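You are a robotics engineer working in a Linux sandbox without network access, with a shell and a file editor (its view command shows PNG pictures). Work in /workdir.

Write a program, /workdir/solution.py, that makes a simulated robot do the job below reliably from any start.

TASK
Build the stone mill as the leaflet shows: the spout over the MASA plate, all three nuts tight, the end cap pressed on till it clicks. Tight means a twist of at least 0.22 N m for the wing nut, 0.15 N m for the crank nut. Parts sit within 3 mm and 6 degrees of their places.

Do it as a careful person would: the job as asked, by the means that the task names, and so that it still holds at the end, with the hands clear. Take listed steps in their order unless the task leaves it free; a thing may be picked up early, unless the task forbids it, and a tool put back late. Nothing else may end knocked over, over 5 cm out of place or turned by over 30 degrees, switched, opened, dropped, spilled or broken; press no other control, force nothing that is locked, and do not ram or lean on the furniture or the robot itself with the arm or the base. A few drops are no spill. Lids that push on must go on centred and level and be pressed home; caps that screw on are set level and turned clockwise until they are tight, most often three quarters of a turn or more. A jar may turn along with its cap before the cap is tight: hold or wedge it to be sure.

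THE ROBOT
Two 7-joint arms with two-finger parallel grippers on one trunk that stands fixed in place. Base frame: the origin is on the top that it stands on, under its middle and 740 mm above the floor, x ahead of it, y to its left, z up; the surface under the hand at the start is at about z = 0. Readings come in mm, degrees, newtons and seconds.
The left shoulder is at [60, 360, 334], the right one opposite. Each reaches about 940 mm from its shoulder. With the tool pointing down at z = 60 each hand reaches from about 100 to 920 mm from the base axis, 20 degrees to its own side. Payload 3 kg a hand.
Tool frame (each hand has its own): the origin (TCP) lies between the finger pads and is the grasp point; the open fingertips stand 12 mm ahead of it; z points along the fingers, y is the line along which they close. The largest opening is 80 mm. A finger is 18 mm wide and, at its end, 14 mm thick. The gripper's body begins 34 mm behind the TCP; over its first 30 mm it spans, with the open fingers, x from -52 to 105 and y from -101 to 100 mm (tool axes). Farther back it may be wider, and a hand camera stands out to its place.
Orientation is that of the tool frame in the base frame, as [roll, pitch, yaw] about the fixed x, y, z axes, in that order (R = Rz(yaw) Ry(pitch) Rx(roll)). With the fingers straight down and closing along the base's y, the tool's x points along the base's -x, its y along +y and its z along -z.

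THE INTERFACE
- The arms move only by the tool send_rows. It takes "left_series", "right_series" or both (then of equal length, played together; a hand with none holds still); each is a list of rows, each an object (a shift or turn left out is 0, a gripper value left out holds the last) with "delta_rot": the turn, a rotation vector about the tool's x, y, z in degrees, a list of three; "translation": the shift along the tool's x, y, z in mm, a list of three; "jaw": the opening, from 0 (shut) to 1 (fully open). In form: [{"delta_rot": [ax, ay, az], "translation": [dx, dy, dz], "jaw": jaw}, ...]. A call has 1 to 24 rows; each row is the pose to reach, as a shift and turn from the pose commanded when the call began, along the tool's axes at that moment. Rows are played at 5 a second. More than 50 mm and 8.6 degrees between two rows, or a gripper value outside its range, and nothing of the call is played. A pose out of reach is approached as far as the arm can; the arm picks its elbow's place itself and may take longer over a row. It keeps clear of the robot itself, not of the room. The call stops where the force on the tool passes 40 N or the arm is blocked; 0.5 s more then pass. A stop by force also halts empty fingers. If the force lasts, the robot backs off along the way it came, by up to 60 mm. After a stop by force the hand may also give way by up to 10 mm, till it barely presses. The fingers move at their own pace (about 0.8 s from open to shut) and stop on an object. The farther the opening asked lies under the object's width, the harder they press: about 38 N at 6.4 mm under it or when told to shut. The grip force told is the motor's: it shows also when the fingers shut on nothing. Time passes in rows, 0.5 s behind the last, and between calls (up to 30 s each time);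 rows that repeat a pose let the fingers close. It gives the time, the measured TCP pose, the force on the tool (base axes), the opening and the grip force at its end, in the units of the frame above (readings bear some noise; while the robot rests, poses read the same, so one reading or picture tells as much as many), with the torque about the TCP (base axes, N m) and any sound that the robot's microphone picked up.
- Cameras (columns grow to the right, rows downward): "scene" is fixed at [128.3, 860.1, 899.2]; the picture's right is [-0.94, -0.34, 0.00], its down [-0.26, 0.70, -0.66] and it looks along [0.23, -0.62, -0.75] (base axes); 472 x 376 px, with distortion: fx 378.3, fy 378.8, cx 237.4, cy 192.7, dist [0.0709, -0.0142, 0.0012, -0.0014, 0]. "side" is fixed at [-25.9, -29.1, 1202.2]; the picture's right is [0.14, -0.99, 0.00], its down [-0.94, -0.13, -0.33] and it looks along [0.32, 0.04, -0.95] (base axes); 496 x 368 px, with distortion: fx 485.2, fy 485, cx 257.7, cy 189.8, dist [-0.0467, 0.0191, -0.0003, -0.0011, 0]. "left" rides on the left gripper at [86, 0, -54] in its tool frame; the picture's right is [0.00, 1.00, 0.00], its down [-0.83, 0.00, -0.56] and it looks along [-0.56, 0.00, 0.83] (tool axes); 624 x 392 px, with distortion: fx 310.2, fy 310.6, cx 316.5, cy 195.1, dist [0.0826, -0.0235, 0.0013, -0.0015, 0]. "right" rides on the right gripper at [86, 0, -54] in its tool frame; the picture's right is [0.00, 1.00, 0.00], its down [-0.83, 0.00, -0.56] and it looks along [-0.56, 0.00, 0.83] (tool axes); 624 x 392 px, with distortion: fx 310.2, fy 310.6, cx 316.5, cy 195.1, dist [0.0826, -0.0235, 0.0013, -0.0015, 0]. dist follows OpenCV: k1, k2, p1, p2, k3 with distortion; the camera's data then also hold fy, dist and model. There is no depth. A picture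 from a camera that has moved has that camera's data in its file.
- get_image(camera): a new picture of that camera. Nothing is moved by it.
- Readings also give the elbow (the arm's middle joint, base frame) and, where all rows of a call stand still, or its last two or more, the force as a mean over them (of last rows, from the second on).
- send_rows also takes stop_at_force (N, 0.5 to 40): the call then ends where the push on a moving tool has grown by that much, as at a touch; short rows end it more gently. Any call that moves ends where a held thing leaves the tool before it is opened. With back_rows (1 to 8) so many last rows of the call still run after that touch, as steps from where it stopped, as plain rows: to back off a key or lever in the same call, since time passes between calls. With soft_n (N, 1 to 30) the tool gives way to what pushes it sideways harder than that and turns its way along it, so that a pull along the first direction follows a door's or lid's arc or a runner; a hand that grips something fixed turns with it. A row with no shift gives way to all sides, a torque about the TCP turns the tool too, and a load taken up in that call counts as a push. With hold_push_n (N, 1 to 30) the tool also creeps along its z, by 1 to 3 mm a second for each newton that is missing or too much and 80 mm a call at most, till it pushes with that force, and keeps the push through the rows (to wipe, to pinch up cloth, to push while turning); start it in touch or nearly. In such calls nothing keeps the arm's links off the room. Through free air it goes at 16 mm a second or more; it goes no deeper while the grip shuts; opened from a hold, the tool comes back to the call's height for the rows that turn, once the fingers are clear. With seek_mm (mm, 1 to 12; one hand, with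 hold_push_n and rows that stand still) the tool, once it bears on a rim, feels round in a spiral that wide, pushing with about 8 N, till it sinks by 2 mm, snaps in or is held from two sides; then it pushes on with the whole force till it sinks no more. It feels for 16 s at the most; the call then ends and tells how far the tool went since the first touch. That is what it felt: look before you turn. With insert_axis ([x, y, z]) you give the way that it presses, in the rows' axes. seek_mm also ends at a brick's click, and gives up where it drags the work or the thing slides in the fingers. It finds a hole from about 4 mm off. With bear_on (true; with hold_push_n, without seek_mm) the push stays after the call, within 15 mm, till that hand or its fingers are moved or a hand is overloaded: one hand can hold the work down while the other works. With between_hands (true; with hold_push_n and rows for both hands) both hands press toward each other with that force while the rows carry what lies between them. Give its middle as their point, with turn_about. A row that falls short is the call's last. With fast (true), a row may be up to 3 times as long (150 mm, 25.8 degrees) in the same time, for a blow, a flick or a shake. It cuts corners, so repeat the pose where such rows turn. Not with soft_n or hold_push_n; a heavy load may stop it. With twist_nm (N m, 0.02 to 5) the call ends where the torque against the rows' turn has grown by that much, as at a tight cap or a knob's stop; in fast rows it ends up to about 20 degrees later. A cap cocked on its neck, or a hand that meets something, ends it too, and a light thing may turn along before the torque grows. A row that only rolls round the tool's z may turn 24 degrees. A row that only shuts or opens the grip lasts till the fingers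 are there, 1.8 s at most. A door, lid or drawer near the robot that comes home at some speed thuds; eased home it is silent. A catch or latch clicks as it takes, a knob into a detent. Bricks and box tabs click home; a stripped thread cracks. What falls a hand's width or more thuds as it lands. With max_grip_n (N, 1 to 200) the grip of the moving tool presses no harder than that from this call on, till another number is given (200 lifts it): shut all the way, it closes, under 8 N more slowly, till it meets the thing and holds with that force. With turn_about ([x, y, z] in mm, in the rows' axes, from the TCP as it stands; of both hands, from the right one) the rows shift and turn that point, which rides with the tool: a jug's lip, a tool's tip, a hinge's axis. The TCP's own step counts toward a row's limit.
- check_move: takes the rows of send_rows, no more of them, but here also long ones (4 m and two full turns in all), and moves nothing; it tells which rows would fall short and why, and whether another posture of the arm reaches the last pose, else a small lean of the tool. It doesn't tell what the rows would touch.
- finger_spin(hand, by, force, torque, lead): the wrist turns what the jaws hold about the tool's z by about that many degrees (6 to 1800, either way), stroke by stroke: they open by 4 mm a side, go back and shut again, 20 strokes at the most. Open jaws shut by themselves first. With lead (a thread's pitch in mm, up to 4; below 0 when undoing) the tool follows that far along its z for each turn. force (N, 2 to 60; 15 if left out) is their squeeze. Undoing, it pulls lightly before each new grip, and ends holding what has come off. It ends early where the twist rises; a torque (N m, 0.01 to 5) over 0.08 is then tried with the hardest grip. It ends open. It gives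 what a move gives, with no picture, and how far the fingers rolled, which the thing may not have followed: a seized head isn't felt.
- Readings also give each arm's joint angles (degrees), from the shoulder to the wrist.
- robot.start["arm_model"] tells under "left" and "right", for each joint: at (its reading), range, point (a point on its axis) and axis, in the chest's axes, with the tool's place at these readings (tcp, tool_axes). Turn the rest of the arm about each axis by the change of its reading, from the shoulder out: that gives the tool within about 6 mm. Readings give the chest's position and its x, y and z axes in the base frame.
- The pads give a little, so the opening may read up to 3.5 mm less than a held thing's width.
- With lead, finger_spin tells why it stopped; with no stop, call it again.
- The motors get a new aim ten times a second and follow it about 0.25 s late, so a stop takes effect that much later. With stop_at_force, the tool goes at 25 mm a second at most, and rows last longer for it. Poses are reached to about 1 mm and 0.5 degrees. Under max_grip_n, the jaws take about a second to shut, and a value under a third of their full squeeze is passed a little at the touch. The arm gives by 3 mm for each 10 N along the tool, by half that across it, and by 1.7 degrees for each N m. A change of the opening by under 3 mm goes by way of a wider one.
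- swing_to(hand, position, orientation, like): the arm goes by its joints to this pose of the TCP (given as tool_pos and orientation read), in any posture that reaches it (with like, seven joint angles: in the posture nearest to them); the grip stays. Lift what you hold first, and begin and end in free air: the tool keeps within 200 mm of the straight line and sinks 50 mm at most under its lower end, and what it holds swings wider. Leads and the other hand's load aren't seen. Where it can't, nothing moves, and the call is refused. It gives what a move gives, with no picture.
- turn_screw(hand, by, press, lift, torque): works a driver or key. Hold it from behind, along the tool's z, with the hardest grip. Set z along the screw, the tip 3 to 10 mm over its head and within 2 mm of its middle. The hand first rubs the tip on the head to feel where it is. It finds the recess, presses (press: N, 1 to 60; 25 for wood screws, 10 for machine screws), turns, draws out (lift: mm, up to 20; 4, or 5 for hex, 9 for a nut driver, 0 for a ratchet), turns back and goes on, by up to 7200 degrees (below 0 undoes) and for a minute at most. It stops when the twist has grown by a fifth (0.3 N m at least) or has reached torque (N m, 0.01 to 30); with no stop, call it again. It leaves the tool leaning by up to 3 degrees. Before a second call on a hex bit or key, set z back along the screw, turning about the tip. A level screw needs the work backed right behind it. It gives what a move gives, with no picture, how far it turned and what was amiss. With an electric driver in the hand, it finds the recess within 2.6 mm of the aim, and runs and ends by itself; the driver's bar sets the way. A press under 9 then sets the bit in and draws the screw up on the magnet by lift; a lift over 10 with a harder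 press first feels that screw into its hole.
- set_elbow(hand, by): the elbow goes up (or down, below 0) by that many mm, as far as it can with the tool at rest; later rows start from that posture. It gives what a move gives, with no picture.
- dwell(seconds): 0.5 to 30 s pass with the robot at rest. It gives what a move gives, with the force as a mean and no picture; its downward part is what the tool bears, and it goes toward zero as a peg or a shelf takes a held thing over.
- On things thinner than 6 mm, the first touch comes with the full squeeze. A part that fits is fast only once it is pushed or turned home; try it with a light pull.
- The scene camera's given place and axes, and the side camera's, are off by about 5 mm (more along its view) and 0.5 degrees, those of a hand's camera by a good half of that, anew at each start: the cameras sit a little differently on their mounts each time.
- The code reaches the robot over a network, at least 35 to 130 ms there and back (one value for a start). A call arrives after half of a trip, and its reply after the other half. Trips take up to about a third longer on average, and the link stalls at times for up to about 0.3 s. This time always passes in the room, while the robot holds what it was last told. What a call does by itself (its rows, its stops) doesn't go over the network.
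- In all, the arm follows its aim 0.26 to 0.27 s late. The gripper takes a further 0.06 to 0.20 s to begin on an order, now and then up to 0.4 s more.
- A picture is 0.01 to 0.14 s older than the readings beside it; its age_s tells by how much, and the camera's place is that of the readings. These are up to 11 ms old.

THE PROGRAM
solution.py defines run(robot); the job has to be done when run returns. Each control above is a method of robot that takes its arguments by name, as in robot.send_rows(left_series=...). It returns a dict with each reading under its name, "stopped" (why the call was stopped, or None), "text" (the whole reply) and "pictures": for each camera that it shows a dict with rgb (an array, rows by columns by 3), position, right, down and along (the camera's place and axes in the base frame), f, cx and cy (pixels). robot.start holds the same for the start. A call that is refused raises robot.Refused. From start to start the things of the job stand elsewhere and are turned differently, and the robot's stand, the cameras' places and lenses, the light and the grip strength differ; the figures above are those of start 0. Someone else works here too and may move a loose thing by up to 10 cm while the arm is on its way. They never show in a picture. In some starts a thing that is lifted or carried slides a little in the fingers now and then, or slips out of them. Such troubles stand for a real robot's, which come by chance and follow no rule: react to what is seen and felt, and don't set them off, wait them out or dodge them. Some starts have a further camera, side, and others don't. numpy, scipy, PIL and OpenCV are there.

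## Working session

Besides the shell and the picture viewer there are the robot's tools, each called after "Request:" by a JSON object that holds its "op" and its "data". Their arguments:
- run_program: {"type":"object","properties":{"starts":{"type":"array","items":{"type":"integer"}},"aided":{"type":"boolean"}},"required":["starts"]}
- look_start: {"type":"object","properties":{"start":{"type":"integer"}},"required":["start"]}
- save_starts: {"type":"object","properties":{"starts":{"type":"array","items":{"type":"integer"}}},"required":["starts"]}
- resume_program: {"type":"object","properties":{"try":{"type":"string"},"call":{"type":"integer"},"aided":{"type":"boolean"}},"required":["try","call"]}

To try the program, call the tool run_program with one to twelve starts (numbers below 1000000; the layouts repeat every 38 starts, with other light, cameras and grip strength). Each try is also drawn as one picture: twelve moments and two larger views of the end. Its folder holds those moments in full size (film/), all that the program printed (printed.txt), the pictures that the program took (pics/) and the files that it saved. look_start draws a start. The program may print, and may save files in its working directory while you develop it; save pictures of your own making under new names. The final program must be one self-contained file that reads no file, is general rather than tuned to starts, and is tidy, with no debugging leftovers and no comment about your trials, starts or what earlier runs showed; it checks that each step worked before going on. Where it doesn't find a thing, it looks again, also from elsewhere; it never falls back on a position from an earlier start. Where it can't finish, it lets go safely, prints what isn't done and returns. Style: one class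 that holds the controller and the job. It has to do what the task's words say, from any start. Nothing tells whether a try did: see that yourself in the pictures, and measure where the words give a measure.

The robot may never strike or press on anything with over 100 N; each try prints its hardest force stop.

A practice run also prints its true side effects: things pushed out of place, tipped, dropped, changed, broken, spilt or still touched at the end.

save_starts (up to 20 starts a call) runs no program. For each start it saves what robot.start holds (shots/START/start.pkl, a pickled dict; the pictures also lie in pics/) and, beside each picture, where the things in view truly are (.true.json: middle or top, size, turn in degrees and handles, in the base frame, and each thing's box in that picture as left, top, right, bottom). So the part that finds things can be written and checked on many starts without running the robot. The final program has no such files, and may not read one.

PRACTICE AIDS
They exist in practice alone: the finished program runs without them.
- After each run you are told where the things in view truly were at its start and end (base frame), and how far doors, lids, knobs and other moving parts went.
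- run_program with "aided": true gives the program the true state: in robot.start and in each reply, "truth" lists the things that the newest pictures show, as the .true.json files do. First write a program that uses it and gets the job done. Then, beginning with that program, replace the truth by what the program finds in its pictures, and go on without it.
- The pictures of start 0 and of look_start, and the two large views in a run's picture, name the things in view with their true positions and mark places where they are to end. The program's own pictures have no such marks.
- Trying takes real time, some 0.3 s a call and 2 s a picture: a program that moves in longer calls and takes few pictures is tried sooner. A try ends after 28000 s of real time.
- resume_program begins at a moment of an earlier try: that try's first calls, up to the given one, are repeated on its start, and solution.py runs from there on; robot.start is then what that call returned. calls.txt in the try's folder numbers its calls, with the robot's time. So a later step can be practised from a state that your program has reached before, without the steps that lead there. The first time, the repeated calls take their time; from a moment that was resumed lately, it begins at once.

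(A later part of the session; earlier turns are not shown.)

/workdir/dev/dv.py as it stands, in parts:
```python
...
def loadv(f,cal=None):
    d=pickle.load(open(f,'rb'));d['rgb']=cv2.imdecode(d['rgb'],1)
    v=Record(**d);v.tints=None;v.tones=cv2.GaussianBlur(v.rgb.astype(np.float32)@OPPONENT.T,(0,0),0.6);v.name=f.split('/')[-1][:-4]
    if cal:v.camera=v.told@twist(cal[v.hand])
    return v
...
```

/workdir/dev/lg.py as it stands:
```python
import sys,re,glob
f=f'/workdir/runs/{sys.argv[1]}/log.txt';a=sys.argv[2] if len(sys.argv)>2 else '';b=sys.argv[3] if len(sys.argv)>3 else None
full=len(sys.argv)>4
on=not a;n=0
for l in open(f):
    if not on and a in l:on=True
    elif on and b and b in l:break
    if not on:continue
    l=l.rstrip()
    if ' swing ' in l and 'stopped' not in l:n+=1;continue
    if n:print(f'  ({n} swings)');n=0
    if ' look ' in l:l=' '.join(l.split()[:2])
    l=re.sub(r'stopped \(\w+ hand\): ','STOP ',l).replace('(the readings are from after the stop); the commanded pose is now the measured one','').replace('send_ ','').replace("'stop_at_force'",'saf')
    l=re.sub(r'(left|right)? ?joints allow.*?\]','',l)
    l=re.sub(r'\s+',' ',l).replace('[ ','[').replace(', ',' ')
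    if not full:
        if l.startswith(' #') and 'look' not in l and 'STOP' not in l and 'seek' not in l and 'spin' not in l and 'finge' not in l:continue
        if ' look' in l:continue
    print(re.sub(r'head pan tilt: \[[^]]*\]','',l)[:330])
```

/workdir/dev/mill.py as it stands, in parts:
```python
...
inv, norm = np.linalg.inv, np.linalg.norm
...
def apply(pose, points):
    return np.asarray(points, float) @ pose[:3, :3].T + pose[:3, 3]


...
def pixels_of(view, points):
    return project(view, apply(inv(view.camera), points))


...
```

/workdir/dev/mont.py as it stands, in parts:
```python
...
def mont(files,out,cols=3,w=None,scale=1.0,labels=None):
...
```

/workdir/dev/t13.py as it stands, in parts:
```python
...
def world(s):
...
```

```bash
cd /workdir; python3 dev/lg.py 019_start20 "PART first" | cut -c1-200 | head -60; python3 dev/lg.py 019_start6 "PART first" | grep -v STOP | cut -c1-200 | head -52
```

```text
PART first wing nut
 plan first wing nut left True 3.71 [0.0 0.0 15.5 0.0 -0.0 0.0]
  (4 swings)
 confirm [-1.21 0.45 -0.0 0.0 -0.0 0.04] 0.44
 confirm [-0.21 0.07 0.64 0.0 -0.0 -0.15] 0.27
 grasp [-0.07 -0.27 0.32 -0.29 -0.03 -0.34] 0.58 14.6
  (3 swings)
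 slid [-0.02 -0.0 -0.01 -0.01 0.06 -0.05] 0.57 0.57 0.58
 drift [1.2 -1.27 0.98 -0.04 -0.03 0.09] 0.66
 mate [-0.05 0.02 3.98 -0.0 -0.01 10.99] 0.4
 TRUE first wing nut: true-bel[0.2 -1. -0.5] @[-0.5 111.3 192. ] yaw-135/-134.8 tilt0/0.1 z[182.0 203.0] | spindle: true-bel[0.6 -0.8 0. ] @[0.5 -0.7 99. ] yaw-170/11.0 tilt0/0.0 z[4.0 195.0]
 slid [-0.01 0.01 -0.0 -0.01 0.05 -0.02] 0.56 0.56 0.58
 drift [1.33 -1.79 0.9 -0.06 -0.05 0.08] 0.68
 mate [-0.07 0.02 3.98 -0.0 -0.0 10.83] 0.41
 TRUE first wing nut: true-bel[0.4 -1.1 -0.1] @[0.5 111.3 186. ] yaw-135/-134.8 tilt0/0.1 z[175.0 196.0] | spindle: true-bel[0.6 -0.8 0. ] @[0.5 -0.7 99. ] yaw-170/10.8 tilt0/0.0 z[4.0 195.0]
 felt 0 0.27 [0.0 0.0 0.0] [-0.9 0.8 3.5]
 seated at [-0.18 112.14 160.27 0.04 -0.03 -134.85]
 stroke 84.2 84.6 [-0.15 111.96 159.77] [0.02 0.03 -0.03] [-0.6 -3.6 2.4] 14.6 None
 stroke 173.6 258.2 [-0.33 111.84 159.37] [-0.01 -0.02 0.03] [-3.6 -2.3 0.7] 14.6 None
 stroke 180 438.4 [-0.38 111.8 158.87] [-0.03 0.01 0.01] [-1.0 -0.8 3.5] 14.6 None
 stroke 180 618.7 [-0.45 111.81 158.37] [0.02 0.02 0.01] [-1.5 0.2 2.7] 14.5 None
 stroke 180 799.0 [-0.43 111.83 157.77] [0.01 0.01 -0.01] [0.5 0.4 0.5] 14.5 None
 stroke 180 979.5 [-0.47 111.85 157.07] [0.03 0.05 0.04] [-0.9 0.3 2.7] 14.4 None
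 stroke 180 1159.7 [-0.44 111.85 156.47] [0.01 0.01 -0.04] [0.7 0.0 -0.5] 14.5 None
 stroke 180 1340.2 [-0.39 111.69 155.86] [-0.05 -0.03 0.0] [0.9 -3.1 0.1] 14.5 None
 stroke 180 1520.6 [-0.38 111.6 155.36] [0.05 0.02 0.0] [0.2 -1.9 1.6] 14.7 None
 stroke 180 1700.9 [-0.26 111.56 154.76] [-0.05 0.04 0.0] [2.5 -0.8 4.8] 14.7 None
 stroke 180 1881.2 [-0.14 111.49 154.36] [0.01 -0.01 0.01] [2.3 -1.4 4.3] 15.0 None
 stroke 180 2061.8 [0.03 111.4 153.76] [0.02 -0.1 0.02] [3.5 -1.8 3.3] 14.8 None
 stroke 180 2167.6 [-0.03 111.38 153.56] [-0.01 0.02 0.09] [-1.3 -0.4 2.2] 14.8 stopped in row 6 (left hand): the torque grew by the amount asked; the commanded pose is now the measured one
 stroke 180 2172.5 [-0.02 111.43 153.76] [0.03 0.04 -0.04] [0.2 1.1 1.4] 14.6 stopped in row 3 (left hand): the torque grew by the amount asked; the commanded pose is now the measured one
 stroke 180 2244.7 [-0.04 111.45 133.76] [0.01 0.01 -0.02] [-0.4 0.3 0.0] 48.3 None
 stroke 68.0 2311.8 [-0.09 111.45 124.04] [0.02 -0.06 0.0] [-1.0 0.1 3.5] 48.5 None
 stroke 80.0 2383.2 [-0.14 111.5 123.93] [0.01 -0.06 -0.02] [-1.0 0.9 3.9] 48.1 None
 stroke 48.0 2430.5 [-0.13 111.33 123.82] [0.08 0.01 -0.01] [0.2 -3.4 3.9] 48.5 None
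 stroke 72.0 2502.1 [-0.13 111.39 123.8] [0.0 -0.04 0.02] [0.1 1.3 3.7] 48.3 None
 stroke 80.0 2572.9 [-0.25 111.43 123.99] [-0.02 -0.11 0.02] [-2.4 0.8 3.4] 48.4 None
 stroke 48.0 2620.3 [-0.28 111.52 123.88] [0.0 0.0 -0.01] [-0.7 1.7 3.9] 48.7 None
 stroke 80.0 2691.7 [-0.37 111.62 123.87] [-0.05 -0.08 0.03] [-1.7 2.1 3.3] 48.6 None
 stroke 80.0 2763.1 [-0.44 111.64 123.75] [0.02 -0.08 0.03] [-1.4 0.4 3.3] 48.3 None
 stroke 84.0 2834.5 [-0.47 111.65 123.84] [0.03 -0.1 0.02] [-0.7 0.2 3.2] 48.4 None
 stroke 80.0 2906.1 [-0.57 111.73 123.83] [-0.03 -0.05 -0.02] [-1.9 1.6 3.4] 48.3 None
 stroke 84.0 2977.6 [-0.56 111.85 123.92] [-0.01 -0.04 0.0] [0.2 2.4 3.6] 48.3 None
 stroke 80.0 3049.1 [-0.64 111.86 124.21] [0.03 -0.07 0.05] [-1.6 0.1 2.5] 48.3 None
 stroke 80.0 3120.5 [-0.75 111.92 124.3] [-0.01 -0.1 0.02] [-2.2 1.2 3.7] 48.2 None
 stroke 80.0 3191.7 [-0.81 111.98 124.39] [0.0 -0.06 0.01] [-1.2 1.2 4.3] 48.6 None
 stroke 80.0 3263.09 [-0.83 112.07 124.08] [-0.02 -0.06 -0.01] [-0.4 1.8 4.3] 48.2 None
CHECKPOINT trouble1 195
 TROUBLE the first wing nut would not get tight
CHECKPOINT trouble2 196
 TROUBLE the left arm fell short of its aim
CHECKPOINT trouble3 197
 TROUBLE the left arm fell short of its aim
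CHECKPOINT trouble4 198
 TROUBLE the left arm fell short of its aim
CHECKPOINT trouble5 199
 TROUBLE the left arm fell short of its aim
CHECKPOINT trouble6 200
 TROUBLE the left arm fell short of its aim
CHECKPOINT trouble7 201
PART first wing nut
 plan first wing nut right True 2.69 [0.0 0.0 15.5 0.0 -0.0 0.0]
  (3 swings)
 confirm [-1.62 1.2 -0.0 -0.0 -0.0 0.39] 0.37
 confirm [0.23 0.03 -0.56 -0.0 -0.0 -0.01] 0.27
 grasp [0.27 0.17 0.1 0.12 0.09 -0.02] 0.64 14.9
  (7 swings)
 slid [0.0 -0.0 0.01 0.0 0.04 -0.07] 0.54 0.54 0.64
 drift [-0.39 -0.64 0.12 -0.03 -0.03 0.03] 0.77
 mate [0.0 0.0 4.1 0.0 0.0 7.93] 0.0
 TRUE first wing nut: true-bel[-0.2 -1. 0.7] @[-0. 111.1 192. ] yaw-105/-105.0 tilt1/0.3 z[181.0 202.0] | spindle: true-bel[-0. 0.1 -0.1] @[-0. 0.1 99. ] yaw10/7.9 tilt0/0.0 z[4.0 195.0]
 slid [-0.01 -0.01 -0.01 0.0 0.02 -0.01] 0.52 0.52 0.64
 drift [-0.31 -0.68 0.27 -0.03 -0.03 0.03] 0.76
 mate [0.0 0.0 4.1 0.0 0.0 7.93] 0.0
 TRUE first wing nut: true-bel[0. -1.2 0. ] @[-0. 111.1 186. ] yaw-105/-105.1 tilt1/0.3 z[176.0 197.0] | spindle: true-bel[-0. 0.1 -0.1] @[-0. 0.1 99. ] yaw10/7.9 tilt0/0.0 z[4.0 195.0]
 felt 0 -0.34 [0.0 0.0 0.0] [-0.2 2.3 5.8]
 seated at [-0.25 112.35 159.66 0.14 0.37 -105.06]
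 stroke 180 179.8 [-0.26 112.37 159.06] [0.04 0.05 0.0] [-0.3 0.4 1.4] 14.5 None
 stroke 180 359.8 [-0.15 112.31 158.65] [-0.03 0.05 -0.01] [2.2 -1.2 4.7] 14.8 None
 stroke 180 540.3 [-0.15 112.32 158.05] [0.04 -0.01 0.0] [0.0 0.1 3.5] 15.0 None
 stroke 180 720.8 [-0.12 112.1 157.25] [0.03 0.0 0.04] [0.5 -4.4 4.0] 14.9 None
 stroke 180 901.2 [-0.12 112.0 156.75] [-0.04 0.03 0.02] [0.1 -1.9 3.3] 14.8 None
 stroke 180 1081.5 [-0.16 111.95 156.15] [-0.01 0.05 -0.04] [-0.9 -1.0 2.7] 14.8 None
 stroke 180 1262.1 [-0.37 111.89 155.45] [-0.03 0.05 0.01] [-4.1 -1.2 3.7] 15.1 None
 stroke 180 1442.5 [-0.33 111.9 154.85] [0.01 0.03 -0.02] [0.7 0.1 1.9] 14.6 None
 stroke 180 1622.8 [-0.37 111.68 154.45] [0.0 -0.01 0.03] [-0.7 -4.3 4.3] 14.8 None
 stroke 180 1803.2 [-0.43 111.83 154.05] [0.03 -0.06 0.03] [-1.2 3.0 1.7] 14.9 None
 stroke 40.0 1843.8 [-0.51 111.79 153.85] [-0.06 0.03 -0.01] [-1.6 -0.9 4.6] 14.8 None
 stroke 180 1937.3 [-0.5 111.81 147.55] [-0.02 0.01 0.0] [0.1 0.5 0.5] 47.8 stopped in row 6 (right hand): the torque grew by the amount asked; the commanded pose is now the measured one
 stroke 80.0 2009.6 [-0.5 111.79 124.15] [-0.02 0.02 0.02] [0.1 -0.5 3.5] 47.8 None
 stroke 80.0 2081.8 [-0.46 111.79 124.15] [-0.06 0.04 -0.02] [0.7 0.1 3.1] 47.9 None
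 stroke 84.0 2154.1 [-0.39 111.76 124.16] [-0.01 0.05 0.0] [1.5 -0.6 3.7] 47.8 None
 stroke 84.0 2226.4 [-0.27 111.75 123.96] [-0.05 0.06 0.01] [2.3 -0.2 3.6] 47.8 None
 stroke 84.0 2298.3 [-0.23 111.75 123.86] [0.02 0.02 0.01] [0.8 -0.1 3.5] 47.6 None
 stroke 84.0 2370.4 [-0.14 111.75 124.06] [-0.04 0.07 0.02] [1.8 0.1 2.5] 47.9 None
 stroke 84.0 2442.4 [-0.12 111.81 123.77] [-0.01 0.0 -0.01] [0.4 1.1 4.7] 47.9 None
 stroke 84.0 2514.3 [-0.1 111.8 123.47] [0.04 0.03 0.0] [0.4 -0.2 3.9] 47.8 None
 stroke 84.0 2586.3 [-0.13 111.76 123.47] [-0.02 0.03 -0.03] [-0.5 -0.7 4.3] 47.8 None
 stroke 84.0 2658.4 [-0.05 111.78 123.67] [0.0 0.0 -0.04] [1.5 0.3 3.5] 47.8 None
 stroke 84.0 2730.2 [-0.09 111.71 123.78] [0.02 0.02 -0.03] [-0.7 -1.3 2.0] 47.7 None
 stroke 84.0 2802.6 [-0.06 111.71 123.78] [0.01 0.0 -0.04] [0.5 0.0 3.9] 47.7 None
 stroke 80.0 2874.6 [-0.05 111.72 123.78] [-0.04 0.02 -0.02] [0.2 0.1 3.5] 47.6 None
 stroke 84.0 2946.7 [-0.01 111.73 123.98] [0.03 0.07 -0.02] [0.9 0.2 4.0] 47.9 None
 stroke 84.0 3018.7 [-0.03 111.69 123.89] [0.01 0.03 0.01] [-0.4 -0.7 2.4] 47.8 None
 stroke 84.0 3090.5 [0.02 111.7 123.89] [-0.03 0.01 -0.01] [1.0 0.2 0.9] 47.8 None
 stroke 84.0 3162.6 [0.02 111.68 124.19] [0.03 0.03 0.02] [-0.1 -0.5 2.5] 47.7 None
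 stroke 84.0 3234.7 [0.05 111.67 124.3] [-0.01 0.02 -0.02] [0.6 -0.2 0.5] 47.7 None
CHECKPOINT trouble5 405
 TROUBLE the first wing nut would not get tight
 plan first wing nut right True 3.49 [0.0 0.0 15.5 0.0 -0.0 180.0]
  (7 swings)
 confirm [0.0 -0.0 0.0 0.0 0.0 -0.0] 0.0
```

```bash
cd /workdir; grep -n -A7 "2167.6" runs/019_start20/log.txt | sed "s/'insert_axis': [^]]*]//" | cut -c1-420; echo; grep -n -B3 -A3 "1843.8" runs/019_start6/log.txt | sed "s/'insert_axis': [^]]*]//"| cut -c1-420; python3 dev/lg.py 019_start25 "PART first" | grep stroke | cut -c1-130 | sed -n '9,18p'
```

```text
255:    stroke 180 2167.6 [-0.03, 111.38, 153.56] [-0.01, 0.02, 0.09] [-1.3, -0.4, 2.2] 14.8 stopped in row 6 (left hand): the torque grew by the amount asked; the commanded pose is now the measured one
256-  #161 325.9 send_ l n11 [-0.   0.7 -1.5][  0.1   0.1 180. ]  -> [385.5, 242.7, 168.0] [179.9, 0.1, -138.7] F[-2.6, 2.2, 0.7] M[0.01, 0.02, -0.06] o14.7 g31.9  
257-  #162 327.2 send_ l n24 [ 0.  0. -0.][ 0. -0. 72.] {'hold_push_n': 3, , 'twist_nm': 0.15} -> [385.4, 242.5, 168.2] [179.9, 0.1, -143.6] F[0.2, 1.1, 1.4] M[0.03, 0.04, -0.04] o14.6 g32.0 stopped in row 3 (left hand): the torque grew by the amount asked; the commanded pose is now the measured one stopped in row 3 (left hand): the torque grew by the amount asked; the commanded pose is now the measured one
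258-    stroke 180 2172.5 [-0.02, 111.43, 153.76] [0.03, 0.04, -0.04] [0.2, 1.1, 1.4] 14.6 stopped in row 3 (left hand): the torque grew by the amount asked; the commanded pose is now the measured one
259-  #163 330.2 send_ l n11 [ 0.3 -0.5 -0.9][  -0.     0.3 -180. ]  -> [386.3, 241.5, 168.8] [-179.9, 0.2, -34.3] F[0.6, 0.3, 0.2] M[0.01, -0.04, 0.04] o48.3 g0.1  left hand out of reach, approached as far as the arm can: row 7 (row 7: the arm would meet the robot's body; short by 0.0 mm and 3.0 degrees)
260-  #164 335.7 send_ l n24 [0. 0. 0.][-0. -0. 72.] {'hold_push_n': 3, , 'twist_nm': 0.3} -> [386.5, 241.8, 148.8] [180.0, 0.0, -106.5] F[-0.4, 0.3, 0.0] M[0.01, 0.01, -0.02] o48.3 g0.0  
261-    stroke 180 2244.7 [-0.04, 111.45, 133.76] [0.01, 0.01, -0.02] [-0.4, 0.3, 0.0] 48.3 None
262-  #165 337.5 send_ l n11 [-0.2  0.9 -0.3][  -0.2    0.4 -180. ]  -> [378.8, 243.9, 148.4] [179.7, 0.2, -33.5] F[-24.0, 6.2, 3.2] M[-0.11, 0.12, -0.72] o49.9 g4.0  left hand out of reach, approached as far as the arm can: row 6 (row 6: the arm would meet the robot's body; short by 0.0 mm and 16.0 degrees)

596-    stroke 180 1803.2 [-0.43, 111.83, 154.05] [0.03, -0.06, 0.03] [-1.2, 3.0, 1.7] 14.9 None
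597-  #365 749.5 send_ r n11 [-0.1  0.1 -1.7][  -0.    0. -180.]  -> [334.7, 141.6, 168.4] [179.9, -0.1, 75.0] F[0.7, 0.9, 0.1] M[-0.01, -0.03, 0.0] o14.8 g27.8  head pan, tilt: [7.7, 64.2]
598-  #366 750.6 send_ r n2 [-0.  0.  0.][-0. -0. 40.] {'hold_push_n': 3, , 'twist_nm': 0.08} -> [334.4, 141.8, 168.2] [179.9, -0.1, 34.4] F[-1.6, -0.9, 4.6] M[-0.06, 0.03, -0.01] o14.8 g28.6  head pan, tilt: [7.7, 64.2]
599:    stroke 40.0 1843.8 [-0.51, 111.79, 153.85] [-0.06, 0.03, -0.01] [-1.6, -0.9, 4.6] 14.8 None
600-  #367 754.3 send_ r n11 [-0.1 -0.  -1.6][   0.   -0. -180.]  -> [335.6, 142.1, 168.4] [-179.8, 0.0, 134.2] F[-0.3, 0.2, 0.3] M[0.0, 0.03, 0.04] o47.8 g0.1  right hand out of reach, approached as far as the arm can: row 7 (row 7: joint 7 at its end (1 is at the shoulder); short by 0.0 mm and 13.0 degrees) head pan, tilt: [7.7, 64.2]
601-  #368 756.3 send_ r n8 [ 0. -0.  0.][ -0.  -0. 180.] {'hold_push_n': 3, , 'twist_nm': 0.08} -> [338.2, 141.7, 162.1] [179.7, 0.2, 40.7] F[0.1, 0.5, 0.5] M[-0.02, 0.01, 0.0] o47.8 g0.1 stopped in row 6 (right hand): the torque grew by the amount asked; the commanded pose is now the measured one head pan, tilt: [7.7, 64.2] stopped in row 6 (right hand): the torque grew by the amount asked; the commanded pose is no
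602-    stroke 180 1937.3 [-0.5, 111.81, 147.55] [-0.02, 0.01, 0.0] [0.1, 0.5, 0.5] 47.8 stopped in row 6 (right hand): the torque grew by the amount asked; the commanded pose is now the measured one
 stroke 179.8 1475.9 [-0.85 113.75 154.3] [-0.01 -0.06 -0.05] [2.1 3.0 0.0] 15.0 None
 stroke 179.8 1655.6 [-1.02 114.01 153.7] [-0.09 0.04 -0.05] [-3.4 5.1 3.0] 14.6 None
 stroke 179.7 1835.7 [-1.2 113.92 153.1] [-0.02 -0.02 -0.03] [-3.7 -1.8 3.1] 14.6 None
 stroke 180 2015.8 [-1.49 113.93 152.5] [-0.03 0.0 0.06] [-5.7 0.2 1.2] 14.8 None
 stroke 104.0 2120.2 [-1.67 113.73 152.1] [-0.05 0.03 -0.03] [-3.7 -4.0 4.2] 14.9 None
 stroke 88.0 2209.0 [-1.61 113.77 146.2] [0.0 0.0 -0.02] [1.3 0.8 0.5] 48.0 stopped in row 4 (right hand): the torque grew by the 
 stroke 80.0 2280.8 [-1.61 113.71 123.0] [0.0 0.04 0.0] [-0.1 -1.1 3.5] 48.1 None
 stroke 80.0 2352.9 [-1.54 113.77 123.5] [-0.12 0.07 -0.03] [1.4 1.1 2.6] 48.1 None
 stroke 80.0 2425.3 [-1.56 113.78 123.4] [0.01 0.03 -0.02] [-0.3 0.2 3.0] 48.1 None
 stroke 80.0 2497.2 [-1.46 113.8 123.3] [-0.03 0.05 -0.03] [2.0 0.5 2.9] 48.1 None
```

```bash
cd /workdir; python3 dev/lg.py 019_start10 "CAL" "PART trough" | cut -c1-170; python3 dev/lg.py 019_start6 "CAL" "PART trough" | cut -c1-170;  python3 dev/lg.py 019_start6 "PART runner" "PART hopper" | grep -v CHECKP| cut -c1-210
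```

```text
CAL [385.2 -119.8] 0.047514739516718967 [array([0.1 2.1 -3.5 0.3 0.3 0. ]) array([-3.  4.  -5.2 0.3 -0.  -0.3])]
CHECKPOINT cheat 18
 room spindle inf 2.86
PART spindle
  (5 swings)
 confirm [-0.0 -2.65 0.38 0.11 -0.0 -0.0] 0.25
 confirm [-0.05 -0.03 0.07 -0.01 -0.0 -0.0] 0.0
CHECKPOINT trouble1 27
 TROUBLE the spindle is not where it was
  (3 swings)
  (1 swings)
INSPECT spindle True 0.44 (array([271.9 -114.5]) np.float64(54.5))
CHECKPOINT spindle_aside 35
 room runner stone 0.24 0.26
 room feed worm 0.32 0.05
 room first wing nut 3.1 3.04
 room second wing nut 0.43 0.38
 room grip 1.86 1.76
CAL [335. 29.9] -0.0029372652785001714 [array([1.7 3.8 0.9 0.2 -0.2 0.2]) array([2.2 1.1 1.3 -0.2 0.2 0.1])]
CHECKPOINT cheat 19
 room spindle inf 1.32
PART spindle
  (7 swings)
 confirm [-0.0 -1.39 -0.17 -0.46 -0.0 0.0] 0.56
 confirm [-0.53 0.04 -0.88 0.11 -0.0 0.0] 0.0
CHECKPOINT trouble1 30
 TROUBLE the spindle is not where it was
  (1 swings)
  (1 swings)
INSPECT spindle True 0.58 (array([165.4 65.4]) np.float64(114.6))
  (1 swings)
 confirm [0.0 0.19 1.55 0.01 0.0 -0.0] 0.63
 confirm [0.88 -0.13 0.4 -0.08 0.0 0.0] 0.63
 grasp [-0.39 -0.23 1.06 0.05 0.12 0.08] 0.77 11.8
  (5 swings)
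 slid [-0.11 -0.07 -0.02 -0.05 -0.06 0.11] 0.61 0.61 0.77
 confirm [0.0 -0.82 -0.47 -0.08 0.0 0.0] 0.6
CHECKPOINT spindle_aside 55
 room runner stone 0.27 0.28
 room hopper 0.12 0.34
 room first wing nut 1.26 1.31
 room crank 1.55 1.48
 room end cap 3.23 1.37
PART runner stone
 plan runner stone right True 2.36 [0.0 0.0 43.94 -31.04 33.88 80.87]
  (8 swings)
 confirm [0.18 0.15 0.0 0.0 0.0 -0.07] 0.61
 confirm [0.11 -0.05 0.14 0.0 0.0 -0.23] 0.52
 grasp [-0.08 -0.02 -0.14 0.09 0.0 0.25] 0.62 51.5
  (4 swings)
 slid [0.0 -0.03 0.0 -0.02 -0.04 -0.05] 0.7 0.7 0.62
 drift [-0.33 -0.16 0.1 0.01 0.01 -0.01] 0.69
 mate [-0.01 -0.0 4.11 -0.04 -0.09 9.75] 0.53
 TRUE runner stone: true-bel[-0. 1. 0.1] @[-0. 0.1 232. ] yaw-80/-80.3 tilt0/0.3 z[210.0 254.0] | spindle: true-bel[0.1 0.1 -0.1] @[-0. 0.1 99. ] yaw10/9.7 tilt0/0.1 z[4.0 195.0]
 slid [-0.01 -0.01 0.02 -0.01 0.03 -0.02] 0.7 0.7 0.62
 drift [-0.23 -0.06 0.1 0.01 0.0 -0.0] 0.7
 mate [-0.02 0.02 4.11 -0.02 -0.1 9.43] 0.51
 TRUE runner stone: true-bel[-0.3 0.6 -0.5] @[-1. 1.1 225. ] yaw-80/-80.3 tilt0/0.2 z[203.0 248.0] | spindle: true-bel[0.2 0.1 -0.1] @[-0. 0.1 99. ] yaw10/9.4 tilt0/0.1 z[4.0 195.0]
 felt 0 111.26 [0.0 0.0 0.0] [-0.1 0.3 -1.0]
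 felt 0 85.46 [0.0 0.0 0.0] [0.1 1.1 -1.2]
 felt 0 59.26 [0.0 0.0 0.0] [0.2 -0.1 -1.0]
 felt 0 33.96 [0.0 0.0 0.0] [-0.1 0.3 0.6]
 felt 0 9.05 [0.0 0.0 0.0] [0.1 -0.6 0.6]
 felt 0 2.86 [0.0 0.0 0.0] [0.5 0.3 -0.1]
 felt 0 -2.54 [0.0 0.0 0.0] [0.2 0.0 -1.3]
 seated at [0.2 -0.18 56.06 -0.06 -0.22 -80.3]
 drift [-0.31 -0.2 0.07 0.0 -0.02 0.01] 0.71
 lies at [-0.21 0.02 51.21 0.16 -0.12 -80.54] [-0.01 -0.1 -0.39 0.08 0.03 0.03] 0.74
 TRUE runner stone: true-bel[0.2 0.1 0.8] @[-0. 0.1 74. ] yaw-81/-80.5 tilt0/0.2 z[52.0 96.0] | spindle: true-bel[0.2 0.1 -0.1] @[-0. 0.1 99. ] yaw10/9.4 tilt0/0.1 z[4.0 195.0]
PART feed worm
 plan feed worm right False 6.44 [0.0 0.0 44.17 -17.09 54.19 32.13]
 TROUBLE there is no free way for the right arm
 plan feed worm right False 6.44 [0.0 0.0 44.17 -17.09 54.19 32.13]
 TROUBLE there is no free way for the right arm
 plan feed worm right False 6.44 [0.0 0.0 44.17 -17.09 54.19 32.13]
 TROUBLE there is no free way for the right arm
 plan feed worm right False 6.44 [0.0 0.0 44.17 -17.09 54.19 32.13]
  (9 swings)
 confirm [0.59 0.66 -0.0 0.0 0.0 0.38] 0.37
 confirm [0.23 0.1 0.37 -0.0 0.0 0.09] 0.34
 grasp [0.58 -0.27 0.23 0.15 -0.2 -0.01] 0.59 26.1
  (4 swings)
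 slid [0.09 0.1 0.02 0.04 -0.08 0.08] 0.61 0.61 0.59
 confirm [-0.49 -0.37 0.0 0.0 -0.0 0.37] 0.35
 plan feed worm right True 2.65 [0.0 0.0 44.88 -28.71 37.42 71.06]
  (2 swings)
 confirm [0.06 0.16 -0.0 0.0 0.0 -0.3] 0.42
 confirm [0.08 0.09 -0.47 0.0 0.0 -0.03] 0.33
 grasp [0.44 -0.08 0.3 0.47 0.04 -0.37] 0.52 26.3
  (2 swings)
 slid [-0.07 0.05 0.04 -0.01 0.0 0.01] 0.46 0.46 0.52
 drift [-0.09 -0.14 0.14 0.01 -0.02 -0.02] 0.72
 mate [-0.02 0.01 4.11 -0.03 -0.01 8.9] 0.61
 TRUE feed worm: true-bel[0.3 1. 0.4] @[-1. 0.1 235. ] yaw-80/-80.1 tilt0/0.1 z[210.0 261.0] | spindle: true-bel[-0. 0.1 -0.1] @[-0. 0.1 99. ] yaw10/8.9 tilt0/0.0 z[4.0 195.0]
 slid [-0.04 0.0 0.02 -0.01 0.01 -0.01] 0.47 0.47 0.52
 drift [-0.04 0.02 0.21 0.02 -0.03 -0.01] 0.72
 mate [-0.01 0.0 4.11 0.01 0.02 8.88] 0.6
 TRUE feed worm: true-bel[0.2 0.8 0.6] @[-0. 1.1 230. ] yaw-81/-81.0 tilt0/0.1 z[205.0 255.0] | spindle: true-bel[-0.1 0.1 -0.1] @[-0. 0.1 99. ] yaw10/8.9 tilt0/0.0 z[4.0 195.0]
 felt 0 103.74 [0.0 0.0 0.0] [0.5 -0.1 0.2]
 felt 0 78.84 [0.0 0.0 0.0] [0.3 -0.3 0.4]
 felt 0 54.04 [0.0 0.0 0.0] [-0.9 -0.1 1.4]
 felt 0 28.14 [0.0 0.0 0.0] [-1.0 0.5 0.7]
 felt 0 7.94 [0.0 0.0 0.0] [0.3 0.3 0.4]
 felt 0 2.64 [0.0 0.0 0.0] [0.2 -0.3 -0.1]
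 felt 0 -1.76 [0.0 0.0 0.0] [0.0 -0.2 0.3]
 seated at [0.4 -0.47 65.84 0.09 0.02 -81.04]
 drift [-0.15 -0.06 0.07 0.02 -0.02 -0.0] 0.71
 lies at [-0.02 0.29 61.59 -0.13 -0.12 -81.13] [-0.29 0.02 -0.01 0.0 -0.17 -0.01] 0.55
 TRUE feed worm: true-bel[-0. -0.2 4.4] @[-0. 0.1 91. ] yaw-81/-81.1 tilt0/0.2 z[66.0 116.0] | spindle: true-bel[-0.1 0.1 -0.1] @[-0. 0.1 99. ] yaw10/8.9 tilt0/0.0 z[4.0 195.0]
```

```bash
cd /workdir/dev; ls ../runs/019_start6 | grep -i "runner\|worm" | tr '\n' ' '; python3 - <<'E'
from ov import *
import glob
fs=sorted(glob.glob('/workdir/runs/019_start6/v*runner*'))+sorted(glob.glob('/workdir/runs/019_start6/v*worm*'))
vs=[loadv(f) for f in fs]
sel=[v for v in vs if 'check_seat' in v.name]+[v for v in vs if 'runner' in v.name and 'take_hold' in v.name][:1]
ims=[]
for v in sel:
    n='runner stone' if 'runner' in v.name else 'feed worm'
    P=v.world[n][0];c=pixels_of(v,apply(P,[[0,0,25]]))[0];d=norm(v.camera[:3,3]-P[:3,3]);r=int(310*45/d)
    im=cv2.getRectSubPix(np.ascontiguousarray(v.rgb[:,:,::-1]),(2*r,2*r),tuple(c));ims.append(cv2.resize(im[::-1,::-1],(420,420),interpolation=cv2.INTER_CUBIC))
mont(ims,'/workdir/v/a.png',3)
E
```

```text
ck_feedworm.pkl ck_runnerstone.pkl v157_runnerstone-take_hold.pkl v159_runnerstone-take_hold.pkl v162_runnerstone-pick.pkl v168_runnerstone-carry.pkl v170_runnerstone-seat.pkl v181_runnerstone-check_seat.pkl v195_feedworm-take_hold.pkl v197_feedworm-take_hold.pkl v200_feedworm-pick.pkl v206_feedworm-carry.pkl v210_feedworm-put_down.pkl v214_feedworm-take_hold.pkl v216_feedworm-take_hold.pkl v219_feedworm-pick.pkl v223_feedworm-carry.pkl v225_feedworm-seat.pkl v236_feedworm-check_seat.pkl 
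```

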